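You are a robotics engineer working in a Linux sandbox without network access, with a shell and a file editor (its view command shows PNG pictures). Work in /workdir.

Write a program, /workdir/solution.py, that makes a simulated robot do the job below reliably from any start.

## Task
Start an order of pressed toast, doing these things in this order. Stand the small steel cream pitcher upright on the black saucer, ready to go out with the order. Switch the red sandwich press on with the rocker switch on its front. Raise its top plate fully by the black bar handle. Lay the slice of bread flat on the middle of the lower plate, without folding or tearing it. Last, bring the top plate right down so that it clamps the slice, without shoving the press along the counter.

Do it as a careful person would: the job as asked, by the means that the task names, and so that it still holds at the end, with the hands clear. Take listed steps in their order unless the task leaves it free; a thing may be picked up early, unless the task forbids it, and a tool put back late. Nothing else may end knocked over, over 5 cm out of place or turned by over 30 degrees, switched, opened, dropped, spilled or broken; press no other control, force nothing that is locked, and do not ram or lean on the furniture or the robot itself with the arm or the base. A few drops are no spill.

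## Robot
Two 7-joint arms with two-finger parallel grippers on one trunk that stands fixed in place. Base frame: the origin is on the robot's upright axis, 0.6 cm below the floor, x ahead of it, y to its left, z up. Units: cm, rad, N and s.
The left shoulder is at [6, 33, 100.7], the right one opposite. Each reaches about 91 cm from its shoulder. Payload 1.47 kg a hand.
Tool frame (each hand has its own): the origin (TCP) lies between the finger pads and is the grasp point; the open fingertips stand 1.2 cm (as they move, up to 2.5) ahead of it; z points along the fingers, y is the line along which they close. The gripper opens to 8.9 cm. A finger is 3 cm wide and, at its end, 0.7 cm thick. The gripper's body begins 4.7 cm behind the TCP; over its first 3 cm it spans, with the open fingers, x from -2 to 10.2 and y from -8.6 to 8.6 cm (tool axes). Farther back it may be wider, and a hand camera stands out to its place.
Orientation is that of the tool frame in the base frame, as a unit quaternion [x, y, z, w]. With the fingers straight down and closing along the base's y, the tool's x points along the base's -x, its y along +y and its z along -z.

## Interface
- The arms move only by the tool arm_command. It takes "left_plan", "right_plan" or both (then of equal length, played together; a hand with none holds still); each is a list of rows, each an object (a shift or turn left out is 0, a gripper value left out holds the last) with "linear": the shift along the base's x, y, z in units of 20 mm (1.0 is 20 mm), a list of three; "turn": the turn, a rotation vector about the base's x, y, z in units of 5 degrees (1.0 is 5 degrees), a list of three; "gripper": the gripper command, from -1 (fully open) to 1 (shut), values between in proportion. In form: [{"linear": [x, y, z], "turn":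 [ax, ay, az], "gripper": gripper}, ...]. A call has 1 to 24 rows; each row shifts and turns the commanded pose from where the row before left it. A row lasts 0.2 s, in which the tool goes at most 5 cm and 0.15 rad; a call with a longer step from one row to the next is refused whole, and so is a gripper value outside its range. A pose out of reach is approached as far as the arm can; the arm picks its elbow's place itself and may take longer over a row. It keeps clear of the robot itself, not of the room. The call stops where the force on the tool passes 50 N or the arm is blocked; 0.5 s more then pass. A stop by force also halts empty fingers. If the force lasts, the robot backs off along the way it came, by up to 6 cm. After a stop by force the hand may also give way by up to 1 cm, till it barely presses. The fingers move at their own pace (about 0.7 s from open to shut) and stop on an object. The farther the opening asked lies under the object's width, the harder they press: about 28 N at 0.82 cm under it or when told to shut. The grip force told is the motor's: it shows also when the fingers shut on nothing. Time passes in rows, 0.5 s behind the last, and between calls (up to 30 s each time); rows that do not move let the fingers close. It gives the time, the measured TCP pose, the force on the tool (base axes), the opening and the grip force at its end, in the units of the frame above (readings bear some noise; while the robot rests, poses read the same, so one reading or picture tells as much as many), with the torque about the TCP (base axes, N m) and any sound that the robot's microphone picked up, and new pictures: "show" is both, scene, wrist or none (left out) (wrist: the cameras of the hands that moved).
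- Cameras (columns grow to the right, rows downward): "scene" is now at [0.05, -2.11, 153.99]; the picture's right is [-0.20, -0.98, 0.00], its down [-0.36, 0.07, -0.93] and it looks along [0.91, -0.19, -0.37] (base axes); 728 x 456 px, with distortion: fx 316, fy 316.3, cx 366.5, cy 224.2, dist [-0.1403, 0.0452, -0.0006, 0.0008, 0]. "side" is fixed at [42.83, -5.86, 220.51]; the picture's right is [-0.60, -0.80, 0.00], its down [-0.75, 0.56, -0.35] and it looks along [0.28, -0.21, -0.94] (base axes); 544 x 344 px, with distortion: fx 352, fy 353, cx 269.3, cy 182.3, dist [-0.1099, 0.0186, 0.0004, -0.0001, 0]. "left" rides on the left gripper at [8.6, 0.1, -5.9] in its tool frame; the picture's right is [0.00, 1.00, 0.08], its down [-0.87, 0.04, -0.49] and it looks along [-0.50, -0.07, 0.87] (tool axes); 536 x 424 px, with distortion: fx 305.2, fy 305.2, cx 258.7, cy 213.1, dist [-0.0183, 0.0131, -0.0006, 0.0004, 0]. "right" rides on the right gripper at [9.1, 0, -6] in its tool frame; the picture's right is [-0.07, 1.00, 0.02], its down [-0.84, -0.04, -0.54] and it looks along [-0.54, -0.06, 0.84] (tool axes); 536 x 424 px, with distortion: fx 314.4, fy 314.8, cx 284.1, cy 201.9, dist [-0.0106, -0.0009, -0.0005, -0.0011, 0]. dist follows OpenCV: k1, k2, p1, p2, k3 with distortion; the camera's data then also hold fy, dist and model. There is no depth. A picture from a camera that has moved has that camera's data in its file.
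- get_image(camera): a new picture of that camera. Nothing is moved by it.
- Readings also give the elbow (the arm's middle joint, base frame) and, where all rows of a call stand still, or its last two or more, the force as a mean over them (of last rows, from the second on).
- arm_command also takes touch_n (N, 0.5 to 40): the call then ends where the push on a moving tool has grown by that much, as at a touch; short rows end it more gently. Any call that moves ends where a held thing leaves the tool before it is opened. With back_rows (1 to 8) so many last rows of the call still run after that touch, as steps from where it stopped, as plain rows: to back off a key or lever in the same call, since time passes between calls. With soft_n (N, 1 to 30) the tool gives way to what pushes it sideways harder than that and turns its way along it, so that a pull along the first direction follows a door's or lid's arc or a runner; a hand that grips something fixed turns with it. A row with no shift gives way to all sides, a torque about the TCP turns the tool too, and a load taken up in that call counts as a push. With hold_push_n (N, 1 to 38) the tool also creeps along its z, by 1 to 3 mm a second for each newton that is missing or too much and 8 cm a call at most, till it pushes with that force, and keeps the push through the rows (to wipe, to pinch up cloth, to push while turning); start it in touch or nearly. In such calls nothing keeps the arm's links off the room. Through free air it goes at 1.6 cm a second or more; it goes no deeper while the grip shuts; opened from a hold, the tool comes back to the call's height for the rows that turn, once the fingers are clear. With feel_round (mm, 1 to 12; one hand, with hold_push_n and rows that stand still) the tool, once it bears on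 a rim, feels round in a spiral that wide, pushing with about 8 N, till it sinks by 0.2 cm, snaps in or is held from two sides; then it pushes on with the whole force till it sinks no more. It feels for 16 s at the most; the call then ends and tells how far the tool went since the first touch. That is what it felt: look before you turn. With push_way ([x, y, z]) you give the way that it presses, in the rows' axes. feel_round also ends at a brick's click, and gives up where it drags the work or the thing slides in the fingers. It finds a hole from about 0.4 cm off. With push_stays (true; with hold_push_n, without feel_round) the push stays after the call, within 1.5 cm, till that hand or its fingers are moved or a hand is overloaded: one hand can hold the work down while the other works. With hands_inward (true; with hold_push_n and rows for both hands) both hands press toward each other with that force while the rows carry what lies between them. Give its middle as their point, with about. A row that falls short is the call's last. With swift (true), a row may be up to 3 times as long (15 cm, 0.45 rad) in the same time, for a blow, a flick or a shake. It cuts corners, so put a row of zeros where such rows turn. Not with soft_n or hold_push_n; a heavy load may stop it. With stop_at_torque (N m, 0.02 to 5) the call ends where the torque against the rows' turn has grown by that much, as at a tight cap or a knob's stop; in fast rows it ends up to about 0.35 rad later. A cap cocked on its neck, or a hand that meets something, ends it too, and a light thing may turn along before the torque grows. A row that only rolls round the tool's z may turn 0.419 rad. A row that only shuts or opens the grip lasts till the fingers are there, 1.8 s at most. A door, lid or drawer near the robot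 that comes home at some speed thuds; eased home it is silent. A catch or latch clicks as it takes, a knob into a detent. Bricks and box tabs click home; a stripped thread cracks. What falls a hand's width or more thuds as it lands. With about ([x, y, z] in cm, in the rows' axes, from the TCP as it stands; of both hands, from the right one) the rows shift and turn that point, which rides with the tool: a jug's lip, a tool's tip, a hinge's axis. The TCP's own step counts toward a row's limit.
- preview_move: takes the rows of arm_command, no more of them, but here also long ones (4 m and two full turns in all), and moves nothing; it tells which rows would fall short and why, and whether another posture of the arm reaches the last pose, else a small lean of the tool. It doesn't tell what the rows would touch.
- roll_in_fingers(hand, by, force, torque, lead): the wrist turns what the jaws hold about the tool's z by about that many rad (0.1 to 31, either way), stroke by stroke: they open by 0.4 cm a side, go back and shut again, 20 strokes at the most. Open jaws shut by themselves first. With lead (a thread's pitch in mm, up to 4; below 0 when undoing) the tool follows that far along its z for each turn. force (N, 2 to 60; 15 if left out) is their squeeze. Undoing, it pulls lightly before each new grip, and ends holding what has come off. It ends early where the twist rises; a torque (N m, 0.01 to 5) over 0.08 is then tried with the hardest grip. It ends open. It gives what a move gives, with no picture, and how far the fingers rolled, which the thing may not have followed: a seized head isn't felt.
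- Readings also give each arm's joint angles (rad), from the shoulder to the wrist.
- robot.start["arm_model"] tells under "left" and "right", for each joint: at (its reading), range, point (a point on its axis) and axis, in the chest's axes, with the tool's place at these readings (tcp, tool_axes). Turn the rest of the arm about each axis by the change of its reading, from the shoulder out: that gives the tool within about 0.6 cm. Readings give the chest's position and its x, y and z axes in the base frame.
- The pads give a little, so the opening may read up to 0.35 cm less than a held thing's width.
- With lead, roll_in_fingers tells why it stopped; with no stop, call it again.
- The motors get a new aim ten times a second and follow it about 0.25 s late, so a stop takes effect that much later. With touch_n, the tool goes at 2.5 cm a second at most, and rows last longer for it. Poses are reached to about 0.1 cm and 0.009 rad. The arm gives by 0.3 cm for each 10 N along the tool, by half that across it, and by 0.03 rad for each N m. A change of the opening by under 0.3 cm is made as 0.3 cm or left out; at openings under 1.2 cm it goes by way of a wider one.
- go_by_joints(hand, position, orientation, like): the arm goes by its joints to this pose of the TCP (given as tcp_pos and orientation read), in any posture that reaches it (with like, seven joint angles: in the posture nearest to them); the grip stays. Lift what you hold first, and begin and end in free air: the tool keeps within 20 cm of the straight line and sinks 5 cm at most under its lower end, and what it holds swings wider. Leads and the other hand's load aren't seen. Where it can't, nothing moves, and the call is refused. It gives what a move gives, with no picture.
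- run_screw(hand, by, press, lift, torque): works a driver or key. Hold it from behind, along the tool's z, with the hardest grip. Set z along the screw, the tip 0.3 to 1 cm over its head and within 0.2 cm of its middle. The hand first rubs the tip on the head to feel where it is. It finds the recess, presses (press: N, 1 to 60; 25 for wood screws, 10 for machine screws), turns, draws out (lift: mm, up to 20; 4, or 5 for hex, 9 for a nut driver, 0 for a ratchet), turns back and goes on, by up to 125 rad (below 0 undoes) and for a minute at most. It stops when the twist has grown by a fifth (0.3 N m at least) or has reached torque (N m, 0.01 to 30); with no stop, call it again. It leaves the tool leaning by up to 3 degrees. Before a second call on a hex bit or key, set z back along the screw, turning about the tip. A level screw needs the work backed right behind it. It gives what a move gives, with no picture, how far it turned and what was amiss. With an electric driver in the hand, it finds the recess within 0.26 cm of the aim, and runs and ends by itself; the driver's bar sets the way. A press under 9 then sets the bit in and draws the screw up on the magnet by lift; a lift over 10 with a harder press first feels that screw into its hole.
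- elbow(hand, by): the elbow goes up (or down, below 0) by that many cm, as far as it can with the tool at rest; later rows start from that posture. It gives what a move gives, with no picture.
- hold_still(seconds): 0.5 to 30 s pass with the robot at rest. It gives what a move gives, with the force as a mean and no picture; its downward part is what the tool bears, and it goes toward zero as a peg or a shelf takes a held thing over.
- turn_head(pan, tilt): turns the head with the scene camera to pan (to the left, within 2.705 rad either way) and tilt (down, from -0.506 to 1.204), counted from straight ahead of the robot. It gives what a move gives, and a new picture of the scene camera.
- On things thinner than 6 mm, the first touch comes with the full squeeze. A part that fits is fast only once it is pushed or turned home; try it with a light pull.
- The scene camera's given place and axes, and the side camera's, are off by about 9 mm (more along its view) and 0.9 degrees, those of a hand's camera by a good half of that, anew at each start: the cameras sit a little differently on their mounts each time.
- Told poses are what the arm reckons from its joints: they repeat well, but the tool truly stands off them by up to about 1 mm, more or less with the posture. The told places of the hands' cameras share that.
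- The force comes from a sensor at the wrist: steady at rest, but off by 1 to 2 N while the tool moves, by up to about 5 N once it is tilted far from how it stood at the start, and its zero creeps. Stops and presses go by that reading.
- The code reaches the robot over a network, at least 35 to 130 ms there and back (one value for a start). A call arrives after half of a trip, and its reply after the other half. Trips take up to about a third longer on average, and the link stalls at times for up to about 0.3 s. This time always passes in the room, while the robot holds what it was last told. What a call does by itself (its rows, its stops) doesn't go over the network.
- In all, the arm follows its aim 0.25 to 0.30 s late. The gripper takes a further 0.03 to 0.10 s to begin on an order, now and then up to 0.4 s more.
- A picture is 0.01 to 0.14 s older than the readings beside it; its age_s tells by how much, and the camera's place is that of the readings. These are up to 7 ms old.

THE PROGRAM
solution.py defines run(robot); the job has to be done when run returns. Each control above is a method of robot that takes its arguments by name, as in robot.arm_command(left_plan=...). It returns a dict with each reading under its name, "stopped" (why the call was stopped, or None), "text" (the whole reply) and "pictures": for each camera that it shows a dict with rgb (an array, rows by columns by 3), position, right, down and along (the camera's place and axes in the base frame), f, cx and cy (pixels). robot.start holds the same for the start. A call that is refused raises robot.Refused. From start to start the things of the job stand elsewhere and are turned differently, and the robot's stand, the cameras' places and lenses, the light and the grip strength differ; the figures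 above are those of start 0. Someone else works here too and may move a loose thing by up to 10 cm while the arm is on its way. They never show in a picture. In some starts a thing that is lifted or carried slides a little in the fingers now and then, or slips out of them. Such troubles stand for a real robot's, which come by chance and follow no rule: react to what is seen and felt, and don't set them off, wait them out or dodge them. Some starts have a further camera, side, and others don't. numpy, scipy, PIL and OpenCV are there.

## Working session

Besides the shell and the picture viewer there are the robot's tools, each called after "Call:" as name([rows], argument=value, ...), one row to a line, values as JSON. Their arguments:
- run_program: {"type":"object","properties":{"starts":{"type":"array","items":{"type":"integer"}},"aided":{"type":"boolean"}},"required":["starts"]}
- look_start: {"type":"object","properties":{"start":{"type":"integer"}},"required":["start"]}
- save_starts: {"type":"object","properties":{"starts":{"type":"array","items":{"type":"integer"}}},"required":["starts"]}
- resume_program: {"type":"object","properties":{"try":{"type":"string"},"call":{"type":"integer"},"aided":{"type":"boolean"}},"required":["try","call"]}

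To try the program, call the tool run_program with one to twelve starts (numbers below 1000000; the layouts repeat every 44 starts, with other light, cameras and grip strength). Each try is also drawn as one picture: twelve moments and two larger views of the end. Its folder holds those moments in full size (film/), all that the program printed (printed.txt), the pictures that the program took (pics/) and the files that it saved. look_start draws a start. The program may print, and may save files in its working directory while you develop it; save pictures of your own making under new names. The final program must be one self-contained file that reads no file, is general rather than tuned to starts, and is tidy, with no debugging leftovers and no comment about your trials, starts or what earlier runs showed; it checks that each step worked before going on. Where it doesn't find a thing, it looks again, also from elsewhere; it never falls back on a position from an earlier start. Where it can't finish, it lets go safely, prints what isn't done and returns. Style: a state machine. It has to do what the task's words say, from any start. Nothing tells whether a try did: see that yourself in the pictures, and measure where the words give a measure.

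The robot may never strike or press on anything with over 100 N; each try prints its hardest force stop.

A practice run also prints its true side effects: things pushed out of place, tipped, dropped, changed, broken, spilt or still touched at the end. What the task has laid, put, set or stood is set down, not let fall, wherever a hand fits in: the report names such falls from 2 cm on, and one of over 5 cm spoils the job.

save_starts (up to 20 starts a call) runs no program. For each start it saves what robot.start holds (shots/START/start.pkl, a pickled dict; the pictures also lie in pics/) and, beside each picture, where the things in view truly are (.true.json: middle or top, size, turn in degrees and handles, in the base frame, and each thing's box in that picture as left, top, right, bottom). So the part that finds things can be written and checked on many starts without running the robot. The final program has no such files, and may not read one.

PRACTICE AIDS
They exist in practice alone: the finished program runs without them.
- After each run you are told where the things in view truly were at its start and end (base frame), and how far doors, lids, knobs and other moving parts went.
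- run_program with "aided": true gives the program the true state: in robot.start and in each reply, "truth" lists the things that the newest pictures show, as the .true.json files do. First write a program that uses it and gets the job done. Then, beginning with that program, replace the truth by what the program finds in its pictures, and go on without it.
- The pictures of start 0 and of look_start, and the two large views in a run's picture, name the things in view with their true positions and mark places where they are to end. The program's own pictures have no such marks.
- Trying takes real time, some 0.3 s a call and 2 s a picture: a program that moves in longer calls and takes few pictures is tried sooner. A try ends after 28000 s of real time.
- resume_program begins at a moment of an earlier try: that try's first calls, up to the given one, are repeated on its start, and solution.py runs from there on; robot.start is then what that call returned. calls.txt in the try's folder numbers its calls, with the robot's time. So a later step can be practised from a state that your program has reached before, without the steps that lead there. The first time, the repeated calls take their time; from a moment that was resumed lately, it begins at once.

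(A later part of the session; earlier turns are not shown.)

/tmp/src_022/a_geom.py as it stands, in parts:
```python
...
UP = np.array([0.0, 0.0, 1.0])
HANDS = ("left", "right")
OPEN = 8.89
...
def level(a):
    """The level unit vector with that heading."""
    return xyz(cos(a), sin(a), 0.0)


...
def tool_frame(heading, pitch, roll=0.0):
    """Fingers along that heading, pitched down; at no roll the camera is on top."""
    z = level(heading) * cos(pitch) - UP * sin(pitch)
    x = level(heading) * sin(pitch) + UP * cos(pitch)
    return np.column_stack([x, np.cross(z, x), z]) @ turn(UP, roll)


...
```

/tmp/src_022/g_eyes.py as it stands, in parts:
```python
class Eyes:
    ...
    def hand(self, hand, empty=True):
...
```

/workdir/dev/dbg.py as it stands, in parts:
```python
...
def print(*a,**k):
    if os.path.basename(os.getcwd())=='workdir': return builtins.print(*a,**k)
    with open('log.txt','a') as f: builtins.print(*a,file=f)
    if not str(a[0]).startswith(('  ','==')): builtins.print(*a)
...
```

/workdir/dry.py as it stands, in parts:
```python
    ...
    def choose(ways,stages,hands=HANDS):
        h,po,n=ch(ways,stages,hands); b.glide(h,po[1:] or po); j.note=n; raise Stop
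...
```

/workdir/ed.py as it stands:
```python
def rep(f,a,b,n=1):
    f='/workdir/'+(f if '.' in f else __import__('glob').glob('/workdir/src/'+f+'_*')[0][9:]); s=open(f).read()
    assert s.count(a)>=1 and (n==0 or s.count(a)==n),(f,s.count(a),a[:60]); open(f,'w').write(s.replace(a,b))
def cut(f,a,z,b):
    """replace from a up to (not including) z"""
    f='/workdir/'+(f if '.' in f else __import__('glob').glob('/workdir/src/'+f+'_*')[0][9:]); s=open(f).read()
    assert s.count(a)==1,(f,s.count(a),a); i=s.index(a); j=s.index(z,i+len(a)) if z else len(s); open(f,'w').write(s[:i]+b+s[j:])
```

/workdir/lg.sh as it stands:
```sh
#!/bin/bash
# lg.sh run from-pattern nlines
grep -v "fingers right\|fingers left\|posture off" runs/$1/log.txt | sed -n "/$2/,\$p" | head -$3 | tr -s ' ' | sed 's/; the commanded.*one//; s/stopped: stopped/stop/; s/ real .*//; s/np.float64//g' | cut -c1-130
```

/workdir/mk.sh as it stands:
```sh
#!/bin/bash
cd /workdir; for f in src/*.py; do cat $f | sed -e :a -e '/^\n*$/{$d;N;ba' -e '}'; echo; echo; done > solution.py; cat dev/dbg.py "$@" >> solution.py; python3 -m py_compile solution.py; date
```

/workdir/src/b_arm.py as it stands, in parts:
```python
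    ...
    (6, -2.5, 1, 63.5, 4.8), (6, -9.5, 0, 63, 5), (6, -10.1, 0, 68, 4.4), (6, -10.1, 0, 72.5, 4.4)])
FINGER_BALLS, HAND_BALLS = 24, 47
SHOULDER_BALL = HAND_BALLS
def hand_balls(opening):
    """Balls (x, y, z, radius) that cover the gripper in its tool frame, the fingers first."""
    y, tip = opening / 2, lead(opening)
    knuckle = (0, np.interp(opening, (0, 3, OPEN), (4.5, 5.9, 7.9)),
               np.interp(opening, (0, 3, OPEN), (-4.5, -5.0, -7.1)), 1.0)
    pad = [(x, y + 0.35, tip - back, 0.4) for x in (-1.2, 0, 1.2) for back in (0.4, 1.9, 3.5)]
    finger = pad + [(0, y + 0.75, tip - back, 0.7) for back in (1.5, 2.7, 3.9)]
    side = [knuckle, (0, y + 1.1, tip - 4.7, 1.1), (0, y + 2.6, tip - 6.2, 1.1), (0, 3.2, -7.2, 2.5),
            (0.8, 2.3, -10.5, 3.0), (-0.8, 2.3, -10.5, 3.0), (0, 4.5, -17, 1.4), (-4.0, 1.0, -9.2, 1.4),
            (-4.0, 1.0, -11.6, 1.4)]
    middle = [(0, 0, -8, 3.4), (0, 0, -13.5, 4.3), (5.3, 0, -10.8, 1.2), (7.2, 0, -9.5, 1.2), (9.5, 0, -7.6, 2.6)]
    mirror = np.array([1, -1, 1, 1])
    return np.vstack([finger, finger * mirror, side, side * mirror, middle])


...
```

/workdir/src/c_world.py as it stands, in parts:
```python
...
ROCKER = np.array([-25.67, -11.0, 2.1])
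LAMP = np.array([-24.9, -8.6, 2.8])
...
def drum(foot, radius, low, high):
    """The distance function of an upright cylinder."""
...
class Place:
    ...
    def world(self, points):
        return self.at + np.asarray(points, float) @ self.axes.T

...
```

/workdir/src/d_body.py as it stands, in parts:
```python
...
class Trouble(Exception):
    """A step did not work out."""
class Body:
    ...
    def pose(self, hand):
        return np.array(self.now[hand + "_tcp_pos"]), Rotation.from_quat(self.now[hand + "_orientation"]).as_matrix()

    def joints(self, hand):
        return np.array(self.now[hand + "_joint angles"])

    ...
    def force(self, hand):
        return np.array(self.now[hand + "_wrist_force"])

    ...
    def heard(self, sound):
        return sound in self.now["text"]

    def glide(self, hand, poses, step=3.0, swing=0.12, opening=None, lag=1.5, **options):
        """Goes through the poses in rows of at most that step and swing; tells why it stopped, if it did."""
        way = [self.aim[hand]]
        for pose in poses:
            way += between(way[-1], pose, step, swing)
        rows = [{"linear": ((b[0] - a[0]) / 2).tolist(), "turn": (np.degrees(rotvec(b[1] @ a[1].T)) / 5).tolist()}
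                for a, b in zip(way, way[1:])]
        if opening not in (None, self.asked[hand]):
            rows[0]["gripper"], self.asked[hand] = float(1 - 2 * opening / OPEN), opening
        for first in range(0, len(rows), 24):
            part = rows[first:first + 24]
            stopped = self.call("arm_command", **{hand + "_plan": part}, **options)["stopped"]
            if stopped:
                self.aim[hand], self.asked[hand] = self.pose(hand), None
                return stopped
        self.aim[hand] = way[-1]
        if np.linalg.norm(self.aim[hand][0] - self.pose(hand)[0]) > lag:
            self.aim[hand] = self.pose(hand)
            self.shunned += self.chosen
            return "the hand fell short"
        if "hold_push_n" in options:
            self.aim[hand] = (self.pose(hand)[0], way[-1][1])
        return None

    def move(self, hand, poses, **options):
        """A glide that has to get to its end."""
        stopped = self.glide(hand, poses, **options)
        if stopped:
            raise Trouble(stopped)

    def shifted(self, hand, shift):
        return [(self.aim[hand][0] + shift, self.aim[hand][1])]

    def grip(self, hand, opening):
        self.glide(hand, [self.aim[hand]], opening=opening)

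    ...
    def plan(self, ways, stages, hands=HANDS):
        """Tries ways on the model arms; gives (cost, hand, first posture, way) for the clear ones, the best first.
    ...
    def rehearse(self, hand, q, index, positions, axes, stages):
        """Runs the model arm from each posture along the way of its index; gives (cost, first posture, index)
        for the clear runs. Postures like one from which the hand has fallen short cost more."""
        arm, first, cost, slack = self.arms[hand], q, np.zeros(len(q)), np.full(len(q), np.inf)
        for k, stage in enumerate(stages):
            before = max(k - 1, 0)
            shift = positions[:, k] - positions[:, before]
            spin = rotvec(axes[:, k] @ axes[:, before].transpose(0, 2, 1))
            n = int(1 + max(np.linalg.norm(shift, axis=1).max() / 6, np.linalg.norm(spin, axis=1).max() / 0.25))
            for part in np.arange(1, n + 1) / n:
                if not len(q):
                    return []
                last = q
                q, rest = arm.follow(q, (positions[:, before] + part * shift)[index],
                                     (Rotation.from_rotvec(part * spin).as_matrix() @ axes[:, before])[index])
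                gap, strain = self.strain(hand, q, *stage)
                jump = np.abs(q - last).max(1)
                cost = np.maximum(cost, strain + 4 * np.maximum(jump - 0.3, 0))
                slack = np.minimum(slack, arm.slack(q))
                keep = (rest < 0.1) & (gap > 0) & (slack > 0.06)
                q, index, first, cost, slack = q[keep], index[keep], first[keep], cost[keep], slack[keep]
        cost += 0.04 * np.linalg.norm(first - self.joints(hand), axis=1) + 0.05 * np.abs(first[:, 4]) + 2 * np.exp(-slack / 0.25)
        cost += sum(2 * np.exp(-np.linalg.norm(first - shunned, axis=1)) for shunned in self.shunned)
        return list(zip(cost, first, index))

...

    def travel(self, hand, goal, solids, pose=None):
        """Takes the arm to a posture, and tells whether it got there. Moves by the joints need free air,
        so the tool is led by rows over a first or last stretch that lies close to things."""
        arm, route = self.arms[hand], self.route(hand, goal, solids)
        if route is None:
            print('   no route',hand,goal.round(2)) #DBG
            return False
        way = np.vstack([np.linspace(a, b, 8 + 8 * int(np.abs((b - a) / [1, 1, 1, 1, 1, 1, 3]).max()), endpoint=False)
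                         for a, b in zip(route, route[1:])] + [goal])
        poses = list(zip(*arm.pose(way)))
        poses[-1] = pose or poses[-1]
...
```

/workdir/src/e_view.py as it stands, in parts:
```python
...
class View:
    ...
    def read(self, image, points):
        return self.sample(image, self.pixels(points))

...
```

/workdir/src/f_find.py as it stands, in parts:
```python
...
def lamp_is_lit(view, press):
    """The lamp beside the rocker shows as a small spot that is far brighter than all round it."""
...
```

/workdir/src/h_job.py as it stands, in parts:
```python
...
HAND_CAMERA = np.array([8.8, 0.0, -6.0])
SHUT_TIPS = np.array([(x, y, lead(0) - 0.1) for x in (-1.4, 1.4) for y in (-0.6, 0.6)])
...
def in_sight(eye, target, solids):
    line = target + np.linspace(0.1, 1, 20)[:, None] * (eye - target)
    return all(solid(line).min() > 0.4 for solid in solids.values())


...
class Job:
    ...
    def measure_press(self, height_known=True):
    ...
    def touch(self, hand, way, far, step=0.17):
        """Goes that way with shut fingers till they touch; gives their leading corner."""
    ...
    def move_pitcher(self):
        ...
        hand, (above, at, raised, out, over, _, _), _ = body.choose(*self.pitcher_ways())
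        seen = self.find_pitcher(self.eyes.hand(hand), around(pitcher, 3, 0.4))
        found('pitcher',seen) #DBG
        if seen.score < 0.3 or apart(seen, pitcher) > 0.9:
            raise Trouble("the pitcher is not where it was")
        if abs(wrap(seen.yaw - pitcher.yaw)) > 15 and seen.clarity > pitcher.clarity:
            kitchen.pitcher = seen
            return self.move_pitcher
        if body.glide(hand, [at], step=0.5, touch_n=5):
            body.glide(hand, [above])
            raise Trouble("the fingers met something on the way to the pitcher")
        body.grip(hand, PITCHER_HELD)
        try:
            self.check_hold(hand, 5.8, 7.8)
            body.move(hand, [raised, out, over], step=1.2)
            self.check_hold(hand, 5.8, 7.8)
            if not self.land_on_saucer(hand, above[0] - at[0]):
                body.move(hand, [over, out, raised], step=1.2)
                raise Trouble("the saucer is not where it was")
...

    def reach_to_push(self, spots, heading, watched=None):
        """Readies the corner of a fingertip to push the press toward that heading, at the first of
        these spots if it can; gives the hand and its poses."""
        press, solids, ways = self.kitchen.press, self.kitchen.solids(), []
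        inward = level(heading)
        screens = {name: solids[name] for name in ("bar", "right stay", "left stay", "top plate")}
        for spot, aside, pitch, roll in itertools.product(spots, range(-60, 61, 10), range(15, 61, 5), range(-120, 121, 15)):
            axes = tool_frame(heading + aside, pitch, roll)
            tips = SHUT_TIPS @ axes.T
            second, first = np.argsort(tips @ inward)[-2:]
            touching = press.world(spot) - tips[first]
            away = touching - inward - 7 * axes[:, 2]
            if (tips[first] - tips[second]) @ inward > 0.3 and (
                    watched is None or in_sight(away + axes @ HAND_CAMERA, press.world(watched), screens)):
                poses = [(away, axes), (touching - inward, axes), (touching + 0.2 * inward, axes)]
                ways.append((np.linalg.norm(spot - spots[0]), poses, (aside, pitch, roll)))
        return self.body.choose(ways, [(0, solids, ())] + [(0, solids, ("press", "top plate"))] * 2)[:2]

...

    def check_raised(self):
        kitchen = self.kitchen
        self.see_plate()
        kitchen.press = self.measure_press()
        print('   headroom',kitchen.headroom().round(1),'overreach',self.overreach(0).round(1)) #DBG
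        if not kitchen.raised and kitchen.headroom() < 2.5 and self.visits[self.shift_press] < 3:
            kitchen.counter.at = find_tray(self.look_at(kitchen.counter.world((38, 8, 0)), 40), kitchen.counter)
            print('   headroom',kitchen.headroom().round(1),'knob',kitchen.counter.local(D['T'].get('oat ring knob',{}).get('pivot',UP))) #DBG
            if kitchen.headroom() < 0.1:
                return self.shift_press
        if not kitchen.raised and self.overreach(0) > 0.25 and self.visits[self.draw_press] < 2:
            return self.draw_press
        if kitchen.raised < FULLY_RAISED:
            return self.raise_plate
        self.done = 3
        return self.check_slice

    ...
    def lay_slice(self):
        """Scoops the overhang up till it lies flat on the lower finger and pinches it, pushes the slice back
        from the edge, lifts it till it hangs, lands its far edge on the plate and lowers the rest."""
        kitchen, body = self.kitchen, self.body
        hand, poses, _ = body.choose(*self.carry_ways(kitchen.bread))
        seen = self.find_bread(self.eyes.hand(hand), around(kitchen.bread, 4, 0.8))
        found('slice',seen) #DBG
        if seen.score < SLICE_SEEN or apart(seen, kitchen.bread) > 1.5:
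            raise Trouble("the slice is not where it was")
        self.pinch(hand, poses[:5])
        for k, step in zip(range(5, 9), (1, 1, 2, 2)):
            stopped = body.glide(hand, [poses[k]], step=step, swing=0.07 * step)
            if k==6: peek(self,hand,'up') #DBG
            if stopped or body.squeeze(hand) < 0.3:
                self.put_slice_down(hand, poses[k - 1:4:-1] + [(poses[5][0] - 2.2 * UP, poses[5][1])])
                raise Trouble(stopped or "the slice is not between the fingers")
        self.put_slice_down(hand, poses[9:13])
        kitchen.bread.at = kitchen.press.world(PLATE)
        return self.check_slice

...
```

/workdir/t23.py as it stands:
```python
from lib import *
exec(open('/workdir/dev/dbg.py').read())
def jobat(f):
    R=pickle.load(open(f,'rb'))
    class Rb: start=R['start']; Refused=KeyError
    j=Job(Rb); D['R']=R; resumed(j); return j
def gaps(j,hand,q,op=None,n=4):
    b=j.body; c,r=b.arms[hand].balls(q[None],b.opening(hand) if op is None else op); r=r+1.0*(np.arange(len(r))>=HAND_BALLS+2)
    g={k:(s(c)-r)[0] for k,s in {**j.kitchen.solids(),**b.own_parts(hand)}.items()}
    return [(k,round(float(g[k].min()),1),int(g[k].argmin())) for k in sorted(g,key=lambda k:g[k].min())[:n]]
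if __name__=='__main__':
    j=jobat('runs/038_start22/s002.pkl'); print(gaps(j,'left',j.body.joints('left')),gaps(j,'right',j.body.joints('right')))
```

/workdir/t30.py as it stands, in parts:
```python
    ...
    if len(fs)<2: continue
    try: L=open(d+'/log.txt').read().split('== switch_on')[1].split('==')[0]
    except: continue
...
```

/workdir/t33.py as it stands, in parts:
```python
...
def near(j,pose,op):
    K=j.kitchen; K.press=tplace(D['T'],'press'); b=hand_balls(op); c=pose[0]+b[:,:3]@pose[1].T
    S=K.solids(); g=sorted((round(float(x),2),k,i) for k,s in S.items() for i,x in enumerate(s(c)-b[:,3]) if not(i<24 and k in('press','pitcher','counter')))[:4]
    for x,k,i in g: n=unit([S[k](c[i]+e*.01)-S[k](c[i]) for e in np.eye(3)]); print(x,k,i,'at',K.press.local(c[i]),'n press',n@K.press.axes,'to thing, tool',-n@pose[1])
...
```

View /workdir/pics/m.png

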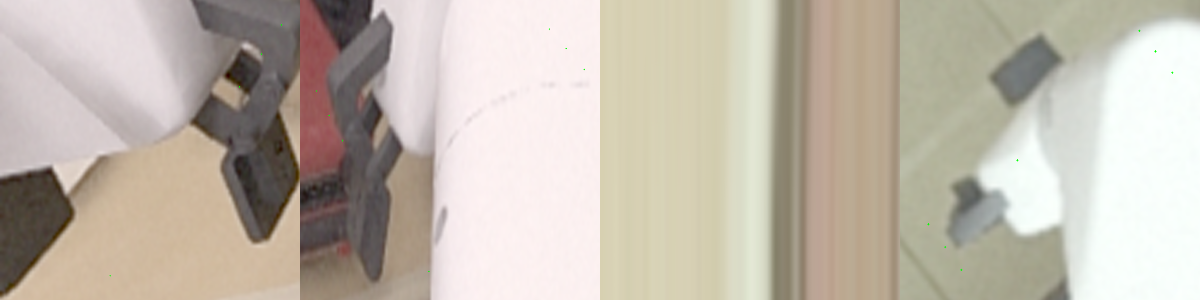

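```bash
cd /workdir && export OMP_NUM_THREADS=1 OPENBLAS_NUM_THREADS=1; cp -r src /tmp/src046; python3 - <<'E'
from ed import *
rep('b','FINGER_BALLS, HAND_BALLS = 24, 47','FINGER_BALLS, HAND_BALLS = 24, 49')
rep('b','''    knuckle = (0, np.interp(opening, (0, 3, OPEN), (4.5, 5.9, 7.9)),
               np.interp(opening, (0, 3, OPEN), (-4.5, -5.0, -7.1)), 1.0)
''','''    knuckle = [(x, np.interp(opening, (0, 3, OPEN), (4.5, 5.9, 7.9)),
                np.interp(opening, (0, 3, OPEN), (-4.5, -5.0, -7.1)), 1.0) for x in (-0.7, 0.7)]
''')
rep('b','side = [knuckle, ','side = [*knuckle, ')
rep('d','''        """A glide that has to get to its end."""
        stopped = self.glide(hand, poses, **options)
        if stopped:
            raise Trouble(stopped)
''','''        """A glide that has to get to its end."""
        stopped = self.glide(hand, poses, **options)
        if stopped:
            self.give_up(stopped)

    def give_up(self, reason):
        """Ends the chosen way; others are preferred to it from now on."""
        self.shunned += self.chosen
        raise Trouble(reason)
''')
rep('d','''            self.shunned += self.chosen
            return "the hand fell short"''','''            return "the hand fell short"''')
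rep('d','Postures like one from which the hand has fallen short cost more.','Postures like that of a way given up cost more.')
rep('h','''        if body.glide(hand, [at], step=0.5, touch_n=5):
            body.glide(hand, [above])
            raise Trouble("the fingers met something on the way to the pitcher")''','''        if body.glide(hand, [at], step=0.5, touch_n=5):
            body.glide(hand, [above])
            body.give_up("the hand met something on the way to the pitcher")''')
rep('h','''                raise Trouble(stopped or "the slice is not between the fingers")''','''                body.give_up(stopped or "the slice is not between the fingers")''')
cut('h','    def reach_to_push(self','    def check_raised(self):','''    def reach_to_push(self, spots, heading, sink=0.0, watched=None):
        """Readies the corner of a fingertip to push the press toward that heading, if it can at the first
        of these spots and with the watched one in its camera's sight; gives the hand and its poses."""
        press, solids, ways = self.kitchen.press, self.kitchen.solids(), []
        inward = level(heading)
        screens = [solids[name] for name in ("bar", "right stay", "left stay", "top plate")] + [drum(press.world(ROCKER), 0.8, 0, 2)]
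        for spot, aside, pitch, roll in itertools.product(spots, range(-60, 61, 10), range(5, 61, 5), range(-120, 121, 15)):
            axes = tool_frame(heading + aside, pitch, roll)
            tips = SHUT_TIPS @ axes.T
            second, first = np.argsort(tips @ inward)[-2:]
            touching = press.world(spot) - tips[first]
            away = touching - inward - 7 * axes[:, 2]
            if (tips[first] - tips[second]) @ inward > 0.3:
                blind = watched is not None and not in_sight(away + axes @ HAND_CAMERA, press.world(watched), screens)
                poses = [(away, axes), (touching - inward, axes), (touching + 0.2 * inward - sink * UP, axes)]
                ways.append((np.linalg.norm(spot - spots[0]) + blind, poses, (aside, pitch, roll)))
        return self.body.choose(ways, [(0, solids, ())] + [(0, solids, ("press", "top plate"))] * 2)[:2]

    def switch_on(self):
        """Pushes the rocker's lower half, and again a little lower or higher, till it clicks or the lamp is seen lit."""
        press = self.kitchen.press = self.measure_press()
        hand, (away, near, _) = self.reach_to_push([ROCKER], press.yaw, 0.3, LAMP)
        for higher in (0, -0.2, 0.25):
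            try:
                clicked = self.push_rocker(hand, near[0] + higher * UP, near[1])
            finally:
                self.body.glide(hand, [away])
            if lamp_is_lit(self.eyes.hand(hand), press) or clicked:
                self.done = 2
                return self.check_raised
        self.body.give_up("the rocker does not go over")

    def push_rocker(self, hand, position, axes):
        """Pushes in and down, the way the rocker turns, and tells whether it clicked.
        Pushed straight in, a stiff one would shove the press."""
        body, inward = self.body, self.kitchen.press.axes[:, 0]
        body.move(hand, [(position, axes)], step=0.5, touch_n=5)
        self.touch(hand, inward, 1.9, 0.1)
        if (body.pose(hand)[0] - position) @ inward < 0.35:
            body.give_up("the hand met something short of the rocker")
        for _ in range(4):
            if not body.heard("click"):
                body.glide(hand, body.shifted(hand, 0.2 * (inward - UP)), step=0.15)
                print('   pushed',round(.2*_+.2,1),body.force(hand)@self.kitchen.press.axes,(body.pose(hand)[0]-position)@self.kitchen.press.axes) #DBG
        clicked = body.heard("click")
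        body.glide(hand, [(np.r_[position[:2], body.pose(hand)[0][2]], axes)])
        return clicked

''')
rep('h','''    return all(solid(line).min() > 0.4 for solid in solids.values())''','''    return all(solid(line).min() > 0.4 for solid in solids)''')
rep('d','''    def travel(self, hand, goal, solids, pose=None):
        """Takes the arm to a posture, and tells whether it got there. Moves by the joints need free air,
        so the tool is led by rows over a first or last stretch that lies close to things."""''','''    def travel(self, hand, goal, solids, pose=None, detours=2):
        """Takes the arm to a posture, and tells whether it got there. Moves by the joints need free air,
        so the tool is led by rows over a first or last stretch that lies close to things. Should the
        arm take another posture than the one asked, the rest of the way is planned anew."""''')
rep('d','''            if stopped:
                raise Trouble(stopped)
        if np.abs(way[last] - self.joints(hand)).max() > 0.7:
            return False
''','''            if stopped:
                raise Trouble(stopped)
            if np.abs(way[k] - self.joints(hand)).max() > 0.7:
                return k < last and detours > 0 and self.travel(hand, goal, solids, pose, detours - 1)
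''')
E
grep -n "in_sight" src/*.py | cut -c1-80; cat dry.py; ls shots | tr '\n' ' '; ./lg.sh 046_start160 "== check_raised" 12 | cut -c1-140 | head -16; ./lg.sh 046_start164 "== move_pitcher" 9 | cut -c1-140 | head -10
```

```text
src/h_job.py:28:def in_sight(eye, target, solids):
src/h_job.py:381:                blind = watched is not None and not in_sight(aw
"""Dry run of the planning of all states on the known layouts."""
from lib import *
from fake import Fake
import os, multiprocessing, io, contextlib
exec(open('/workdir/dev/dbg.py').read())
KK=pickle.load(open('/workdir/kitchens.pkl','rb'))
def one(s):
  out=io.StringIO()
  with contextlib.redirect_stdout(out):
    f=Fake(s); j=Job(f); K=j.kitchen; b=j.body
    for n,(at,yaw) in KK[s].items(): p=Place(at,yaw); p.score=1; setattr(K,n,p)
    K.bread.half=np.array([5.7,5.2]); eye=np.array(f.start['pictures']['scene']['position'])
    class Stop(Exception): pass
    ch=b.choose
    def choose(ways,stages,hands=HANDS):
        h,po,n=ch(ways,stages,hands); b.glide(h,po[1:] or po); j.note=n; raise Stop
    b.choose=choose
    def go(name,fn):
        t=time.process_time(); print(name,end='')
        try: fn()
        except Stop: pass
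        except Trouble as e: print(' TROUBLE',e)
        if time.process_time()-t>8: print('   slow',round(time.process_time()-t))
    print('START',s,'counter yaw',round(K.counter.yaw),'robot',K.counter.local((0,0,0))[:2].round())
    for h in HANDS: go('settle',lambda:b.settle(h,K.solids(),eye,np.vstack([j.beside_press((0,61),(-35,56),30),j.raised_bar()])))
    only=os.environ.get('ONLY','')
    def go2(n,fn):
        if not only or n in only: go(n,fn)
    go2('look',j.measure_press); go2('feel',j.feel_counter); go2('pitch',j.check_pitcher); go2('pitch',j.move_pitcher)
    K.pitcher=Place(K.saucer.at+.9*UP,K.pitcher.yaw); j.measure_press=lambda:K.press
    go2('switch',j.switch_on); print('headroom',K.headroom().round(1)); K.headroom()<float(os.environ.get("HR",3.5)) and go2('turn',j.shift_press); j.overreach(0)>0 and go2('draw',j.draw_press); K.press=Place(K.press.world((-max(0,j.overreach(0)-.15)*1.06,0,0)),K.press.yaw); go2('raise',j.raise_plate); K.raised=100; go2('slide',j.slide_to_edge)
    if not callable(getattr(j,'note',len)) and isinstance(j.note[0],Place): K.bread=j.note[0]; go2('lay',j.lay_slice)
    K.bread=Place(K.press.world(PLATE)); K.bread.score=1; go2('check',j.check_slice); go2('lower',j.lower_plate); go('park\n',lambda:b.park(K.solids()))
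if __name__=='__main__':
    with multiprocessing.Pool(os.cpu_count()) as p:
        for o in p.imap(one,[int(a) for a in sys.argv[1:]] or sorted(KK)): print(o.replace('np.float64','').replace('   chose',''),end='')
0 1 10 103 106 107 108 11 110 111 112 12 13 136 137 14 140 141 147 15 150 151 154 155 156 16 17 18 180 181 184 185 19 191 194 195 198 199 2 200 242 244 286 288 3 330 374 4 418 5 6 64 68 7 8 9 92 93 96 97 == check_raised call 65 t 131.9
 plate 1.00 0.63 [0.63]
 chose left 0.25 [(-15, 70)] [ 0.19 -0.58 0.52 2.12 -0.09 0.88 0.56]
 found press <[69.43 4.84 90.27] 17.6> 0.74 err [-0.07 0.04 -0.18] 0.6
 headroom 9.0 overreach -16.7
== raise_plate call 73 t 142.9
 chose left 3.91 (6.5, 20, 40, 90, 0, 0.5) [ 1.02 -0.08 0.4 2.35 -1.18 1.44 0.7 ]
 arc 0.0 60.0 58.8 [-2.19 0.69 -1.4 ] [0. 0. 0.]
 arc 60.0 92.0 90.5 [-0.28 -2.22 3.3 ] [-0.19 -0.2 0.17]
 arc 92.0 98.0 96.5 [ 1.25 -5.01 6.2 ] [0. 0. 0.]
== check_raised call 88 t 177.1
 POSTURE 16 16 [ 1.38 -1.19 -0.12 1.46 0.02 0.93 -0.01] [ 1.45 -0.58 0.58 0.08 -1.83 -0.92 0.56]
== move_pitcher call 23 t 50.6
 chose left 2.62 [(-60, 51, 7.4)] [-0.28 0.71 0.76 1.24 0.04 0.87 -0.87]
 found pitcher <[76.78 6.78 90.62] 99.0> 0.59 err [0.11 0.01 0.02] -1.0
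 stop in row 7 (left hand): the held thing left the tool [array([-0.1, -0.1, 0.7])]
 lost w 5.2 g 0.1 F [-0.1 -0.1 0.7] (array([-16.57, 6.14, 0.95]), array([ 7.91, 52.29, 0.58]))
move_pitcher: stopped in row 7 (left hand): the held thing left the tool
== check_pitcher call 34 t 70.5
 chose left 0.17 [(0, 70)] [-0.29 -0.41 0.52 2.13 0.07 0.65 0.19]
 found saucer <[65.48 31.99 90.62] 0.0> 0.63 err [ 0.28 -0.01 0.02] 0.0
```

```bash
cd /workdir && export OMP_NUM_THREADS=1 OPENBLAS_NUM_THREADS=1; cat > t34.py <<'E'
"""best plan with the present code at the saved states of earlier runs: t34.py states globs"""
from t23 import *
import multiprocessing, re
class Stop(Exception): pass
def one(d):
    out=d[5:].replace('_start',':'); seen=set(); L=open(d+'/log.txt').read()
    for st,n in re.findall(r'== (\w+) call (\d+)',L):
        if st in seen or st not in sys.argv[1]: continue
        seen.add(st); j=jobat('%s/s%03d.pkl'%(d,int(n))); j.measure_press=lambda:j.kitchen.press
        old=re.findall(r'chose (\w)\w+ (\S+)',L.split('== %s call %s'%(st,n))[1].split('==')[0])
        def choose(ways,stages,hands=HANDS):
            P=j.body.plan(ways,stages,hands); raise Stop('%s %.1f %s'%(P[0][1][0],P[0][0],str(P[0][3][2]).replace(' ','') if st in('switch_on','move_pitcher') else '') if P else 'NONE')
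        j.body.choose=choose
        try: getattr(j,st)()
        except (Stop,Trouble) as e: out+=' | %s %s>%s'%(st[:5],old[-1][0]+'%.1f'%float(old[-1][1]) if old else '',e)
    return out
if __name__=='__main__':
    ds=sum([sorted(glob.glob('runs/'+g)) for g in sys.argv[2:]],[]); ds=list({int(d.split('start')[1])%44:d for d in ds}.values())
    with multiprocessing.Pool(2) as p:
        for o in p.imap(one,ds): builtins.print(o,flush=True)
E
timeout 570 python3 t34.py move_pitcher,switch_on,shift_press,raise_plate,lay_slice '032*' '034*' '037*' '038*' '039*' '042*' '046*'
```

```text
046:142 | move_ l6.7>l 6.8 (-48,51,7.4) | switc r3.9>r 5.2 (40,15,-30) | raise r3.7>r 3.7  | lay_s r0.8>r 0.8 
046:143 | move_ l2.4>l 2.4 (54,58,7.4) | switc r4.0>r 4.2 (50,20,-30) | raise r3.8>r 3.8  | lay_s r0.7>r 0.7 
032:12 | move_ r2.1>r 2.8 (78,65,7.4) | switc r2.2>r 2.7 (50,20,-45) | raise r3.4>r 4.1  | lay_s r0.0>r 0.2 
032:14 | move_ l3.9>l 4.2 (-30,44,7.4) | switc r3.7>r 5.3 (30,20,-45) | raise r3.2>r 3.6  | lay_s r0.2>r 0.3 
038:104 | move_ l12.3>l 12.3 (-36,30,9.0) | switc r3.1>r 3.9 (50,20,-30) | raise r5.8>r 5.8  | lay_s r0.6>r 0.6 
037:18 | move_ r2.7>r 2.7 (90,72,7.4) | switc r2.7>r 3.0 (50,20,-30) | raise r6.1>r 6.1  | lay_s r0.7>r 0.7 
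032:5 | move_ r3.6>r 3.7 (90,65,7.4) | switc r2.5>r 3.4 (50,20,-30) | raise r4.5>r 5.1  | lay_s r0.3>r 0.5 
046:138 | move_ r5.3>r 5.7 (54,51,8.2)
032:8 | move_ r2.0>r 2.4 (90,79,7.4) | switc r2.5>r 3.4 (50,20,-30) | raise r5.0>r 5.6  | lay_s r0.2>r 0.6 
032:9 | move_ r3.7>r 3.7 (90,72,7.4) | switc r3.1>r 5.2 (30,20,-45) | raise r5.3>r 6.0  | lay_s r0.4>r 0.8 
034:1 | move_ l2.4>l 2.5 (-54,51,7.4) | switc r2.8>r 3.6 (50,20,-30) | shift r0.9>r 1.1  | raise r3.0>r 3.5  | lay_s l0.3>r 0.8 
046:189 | move_ l5.0>l 5.8 (36,51,8.2) | switc l2.2>l 2.2 (40,15,-30) | shift r0.9>r 1.0  | raise r4.3>r 4.3  | lay_s l0.9>l 0.9 
034:15 | move_ r2.0>r 2.0 (90,79,7.4) | switc r2.7>r 4.4 (30,20,-45) | raise r5.0>r 5.9  | lay_s r0.2>r 0.7 
046:105 | move_ l2.6>l 2.7 (-48,51,7.4) | switc r4.4>l 4.3 (-30,5,30) | raise l3.6>l 3.7  | lay_s l1.6>l 1.6 
034:19 | move_ l1.8>l 2.0 (84,86,7.4) | switc r4.3>r 5.8 (30,20,-45) | raise l4.0>l 4.5  | lay_s l0.0>l 0.3 
037:44 | move_ r4.1>r 4.8 (48,51,8.2) | switc r2.1>r 2.2 (30,10,-30) | raise r5.4>r 5.4  | lay_s r0.5>r 0.5 
034:47 | move_ l2.8>l 3.3 (-66,65,6.6) | switc r4.2>r 5.4 (30,20,-45) | raise r3.0>r 3.7  | lay_s r0.7>r 0.8 
046:139 | move_ l3.1>l 3.1 (48,65,7.4) | switc r4.3>r 5.6 (30,20,-45) | raise r4.6>r 4.6  | lay_s r0.9>r 0.9 
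046:178 | move_ l2.4>l 2.4 (-54,51,7.4) | switc l2.3>l 2.4 (50,10,-30) | raise r4.4>r 4.4  | lay_s r0.9>r 0.9 
037:48 | move_ r2.0>r 2.0 (90,79,7.4) | switc r2.5>r 2.8 (30,15,-45) | raise r5.5>r 5.5  | lay_s r0.6>r 0.6 
038:20 | move_ l6.5>l 6.5 (-48,37,9.0) | switc l2.4>l 2.0 (30,10,-30) | shift r0.5>r 0.5  | raise r6.4>r 6.4  | lay_s r2.1>r 2.1 
038:21 | move_ l2.7>l 2.8 (-42,51,7.4) | switc r3.1>r 3.8 (50,20,-30) | raise r7.0>r 7.0  | lay_s l0.9>l 0.9 
042:66 | move_ r2.0>r 2.0 (90,72,7.4) | switc r3.5>r 4.8 (30,20,-45) | raise r4.6>r 4.6  | lay_s r0.7>r 0.7 
039:67 | move_ l2.8>l 2.8 (90,72,7.4) | switc r3.0>r 3.2 (50,20,-30) | raise l2.9>l 2.9  | lay_s l1.8>l 1.8 
046:112 | move_ r3.7>r 3.7 (78,65,8.2) | switc r9.2>r 9.5 (30,35,-60) | raise r5.2>r 5.2  | lay_s r0.5>r 0.5 
038:25 | move_ l5.1>l 5.1 (-24,51,8.2) | switc r3.0>l 3.2 (20,10,-45) | raise r5.5>r 5.5  | lay_s r0.7>r 0.7 
038:26 | move_ l2.8>l 2.8 (-54,51,7.4) | switc r3.1>r 3.3 (30,20,-45) | raise r4.3>r 4.4  | lay_s r0.8>r 0.8 
046:159 | move_ l3.4>l 3.4 (-42,51,7.4) | switc l2.4>l 3.2 (30,20,-45) | shift r0.6>r 0.7  | raise r4.8>r 4.8  | lay_s r0.7>r 0.7 
046:160 | move_ l7.1>l 7.1 (90,65,8.2) | switc r3.5>r 3.7 (40,20,-45) | raise l3.9>l 3.9  | lay_s r1.1>r 1.1 
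039:29 | move_ l1.7>l 1.7 (-54,58,7.4) | switc r3.0>r 3.2 (40,20,-45) | raise r4.1>r 4.1  | lay_s l0.8>l 0.8 
039:30 | move_ l1.9>l 1.9 (-72,58,7.4) | switc l2.5>l 2.3 (30,10,-30) | raise r5.4>r 5.4  | lay_s l1.1>l 1.1 
046:119 | move_ l5.2>l 5.2 (60,58,8.2) | switc r8.2>r 8.2 (40,30,-45)
046:164 | move_ l2.6>l 2.7 (-60,51,7.4) | switc r6.3>r 7.3 (30,30,-60) | raise r4.6>r 4.6  | lay_s r0.9>r 1.0 
039:33 | move_ l3.5>l 3.7 (-54,65,7.4) | switc l1.9>l 2.0 (30,10,-30) | raise r7.0>r 7.0  | lay_s l0.8>l 0.8 
```

```bash
cd /workdir && export OMP_NUM_THREADS=1 OPENBLAS_NUM_THREADS=1; python3 - <<'E'
from ed import *
rep('h','''        return self.body.choose(ways, [(0, solids, ())] + [(0, solids, ("press", "top plate"))] * 2)[:2]''','''        pushed = ("press", "top plate")
        return self.body.choose(ways, [(0, solids, touched) for touched in ((), pushed, pushed + ("counter",))])[:2]''')
E
timeout 570 python3 t34.py switch_on '034*51' '034*19' '038*94' '046*' '039*31' | cut -c1-80; ./mk.sh
```

```text
046:139 | switc r4.3>r 5.6 (30,20,-45)
034:19 | switc r4.3>r 5.8 (30,20,-45)
046:138
046:105 | switc r4.4>l 3.9 (10,35,120)
046:112 | switc r9.2>r 7.4 (30,50,-30)
039:31 | switc l7.7>r 6.4 (40,50,-15)
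046:142 | switc r3.9>r 5.2 (40,15,-30)
046:143 | switc r4.0>l 4.0 (10,35,120)
046:159 | switc l2.4>l 3.2 (30,20,-45)
046:160 | switc r3.5>r 3.5 (40,20,-45)
046:164 | switc r6.3>r 6.4 (40,50,-15)
046:178 | switc l2.3>l 2.1 (50,15,-30)
046:189 | switc l2.2>l 2.1 (40,15,-30)
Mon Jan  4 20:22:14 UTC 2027
```

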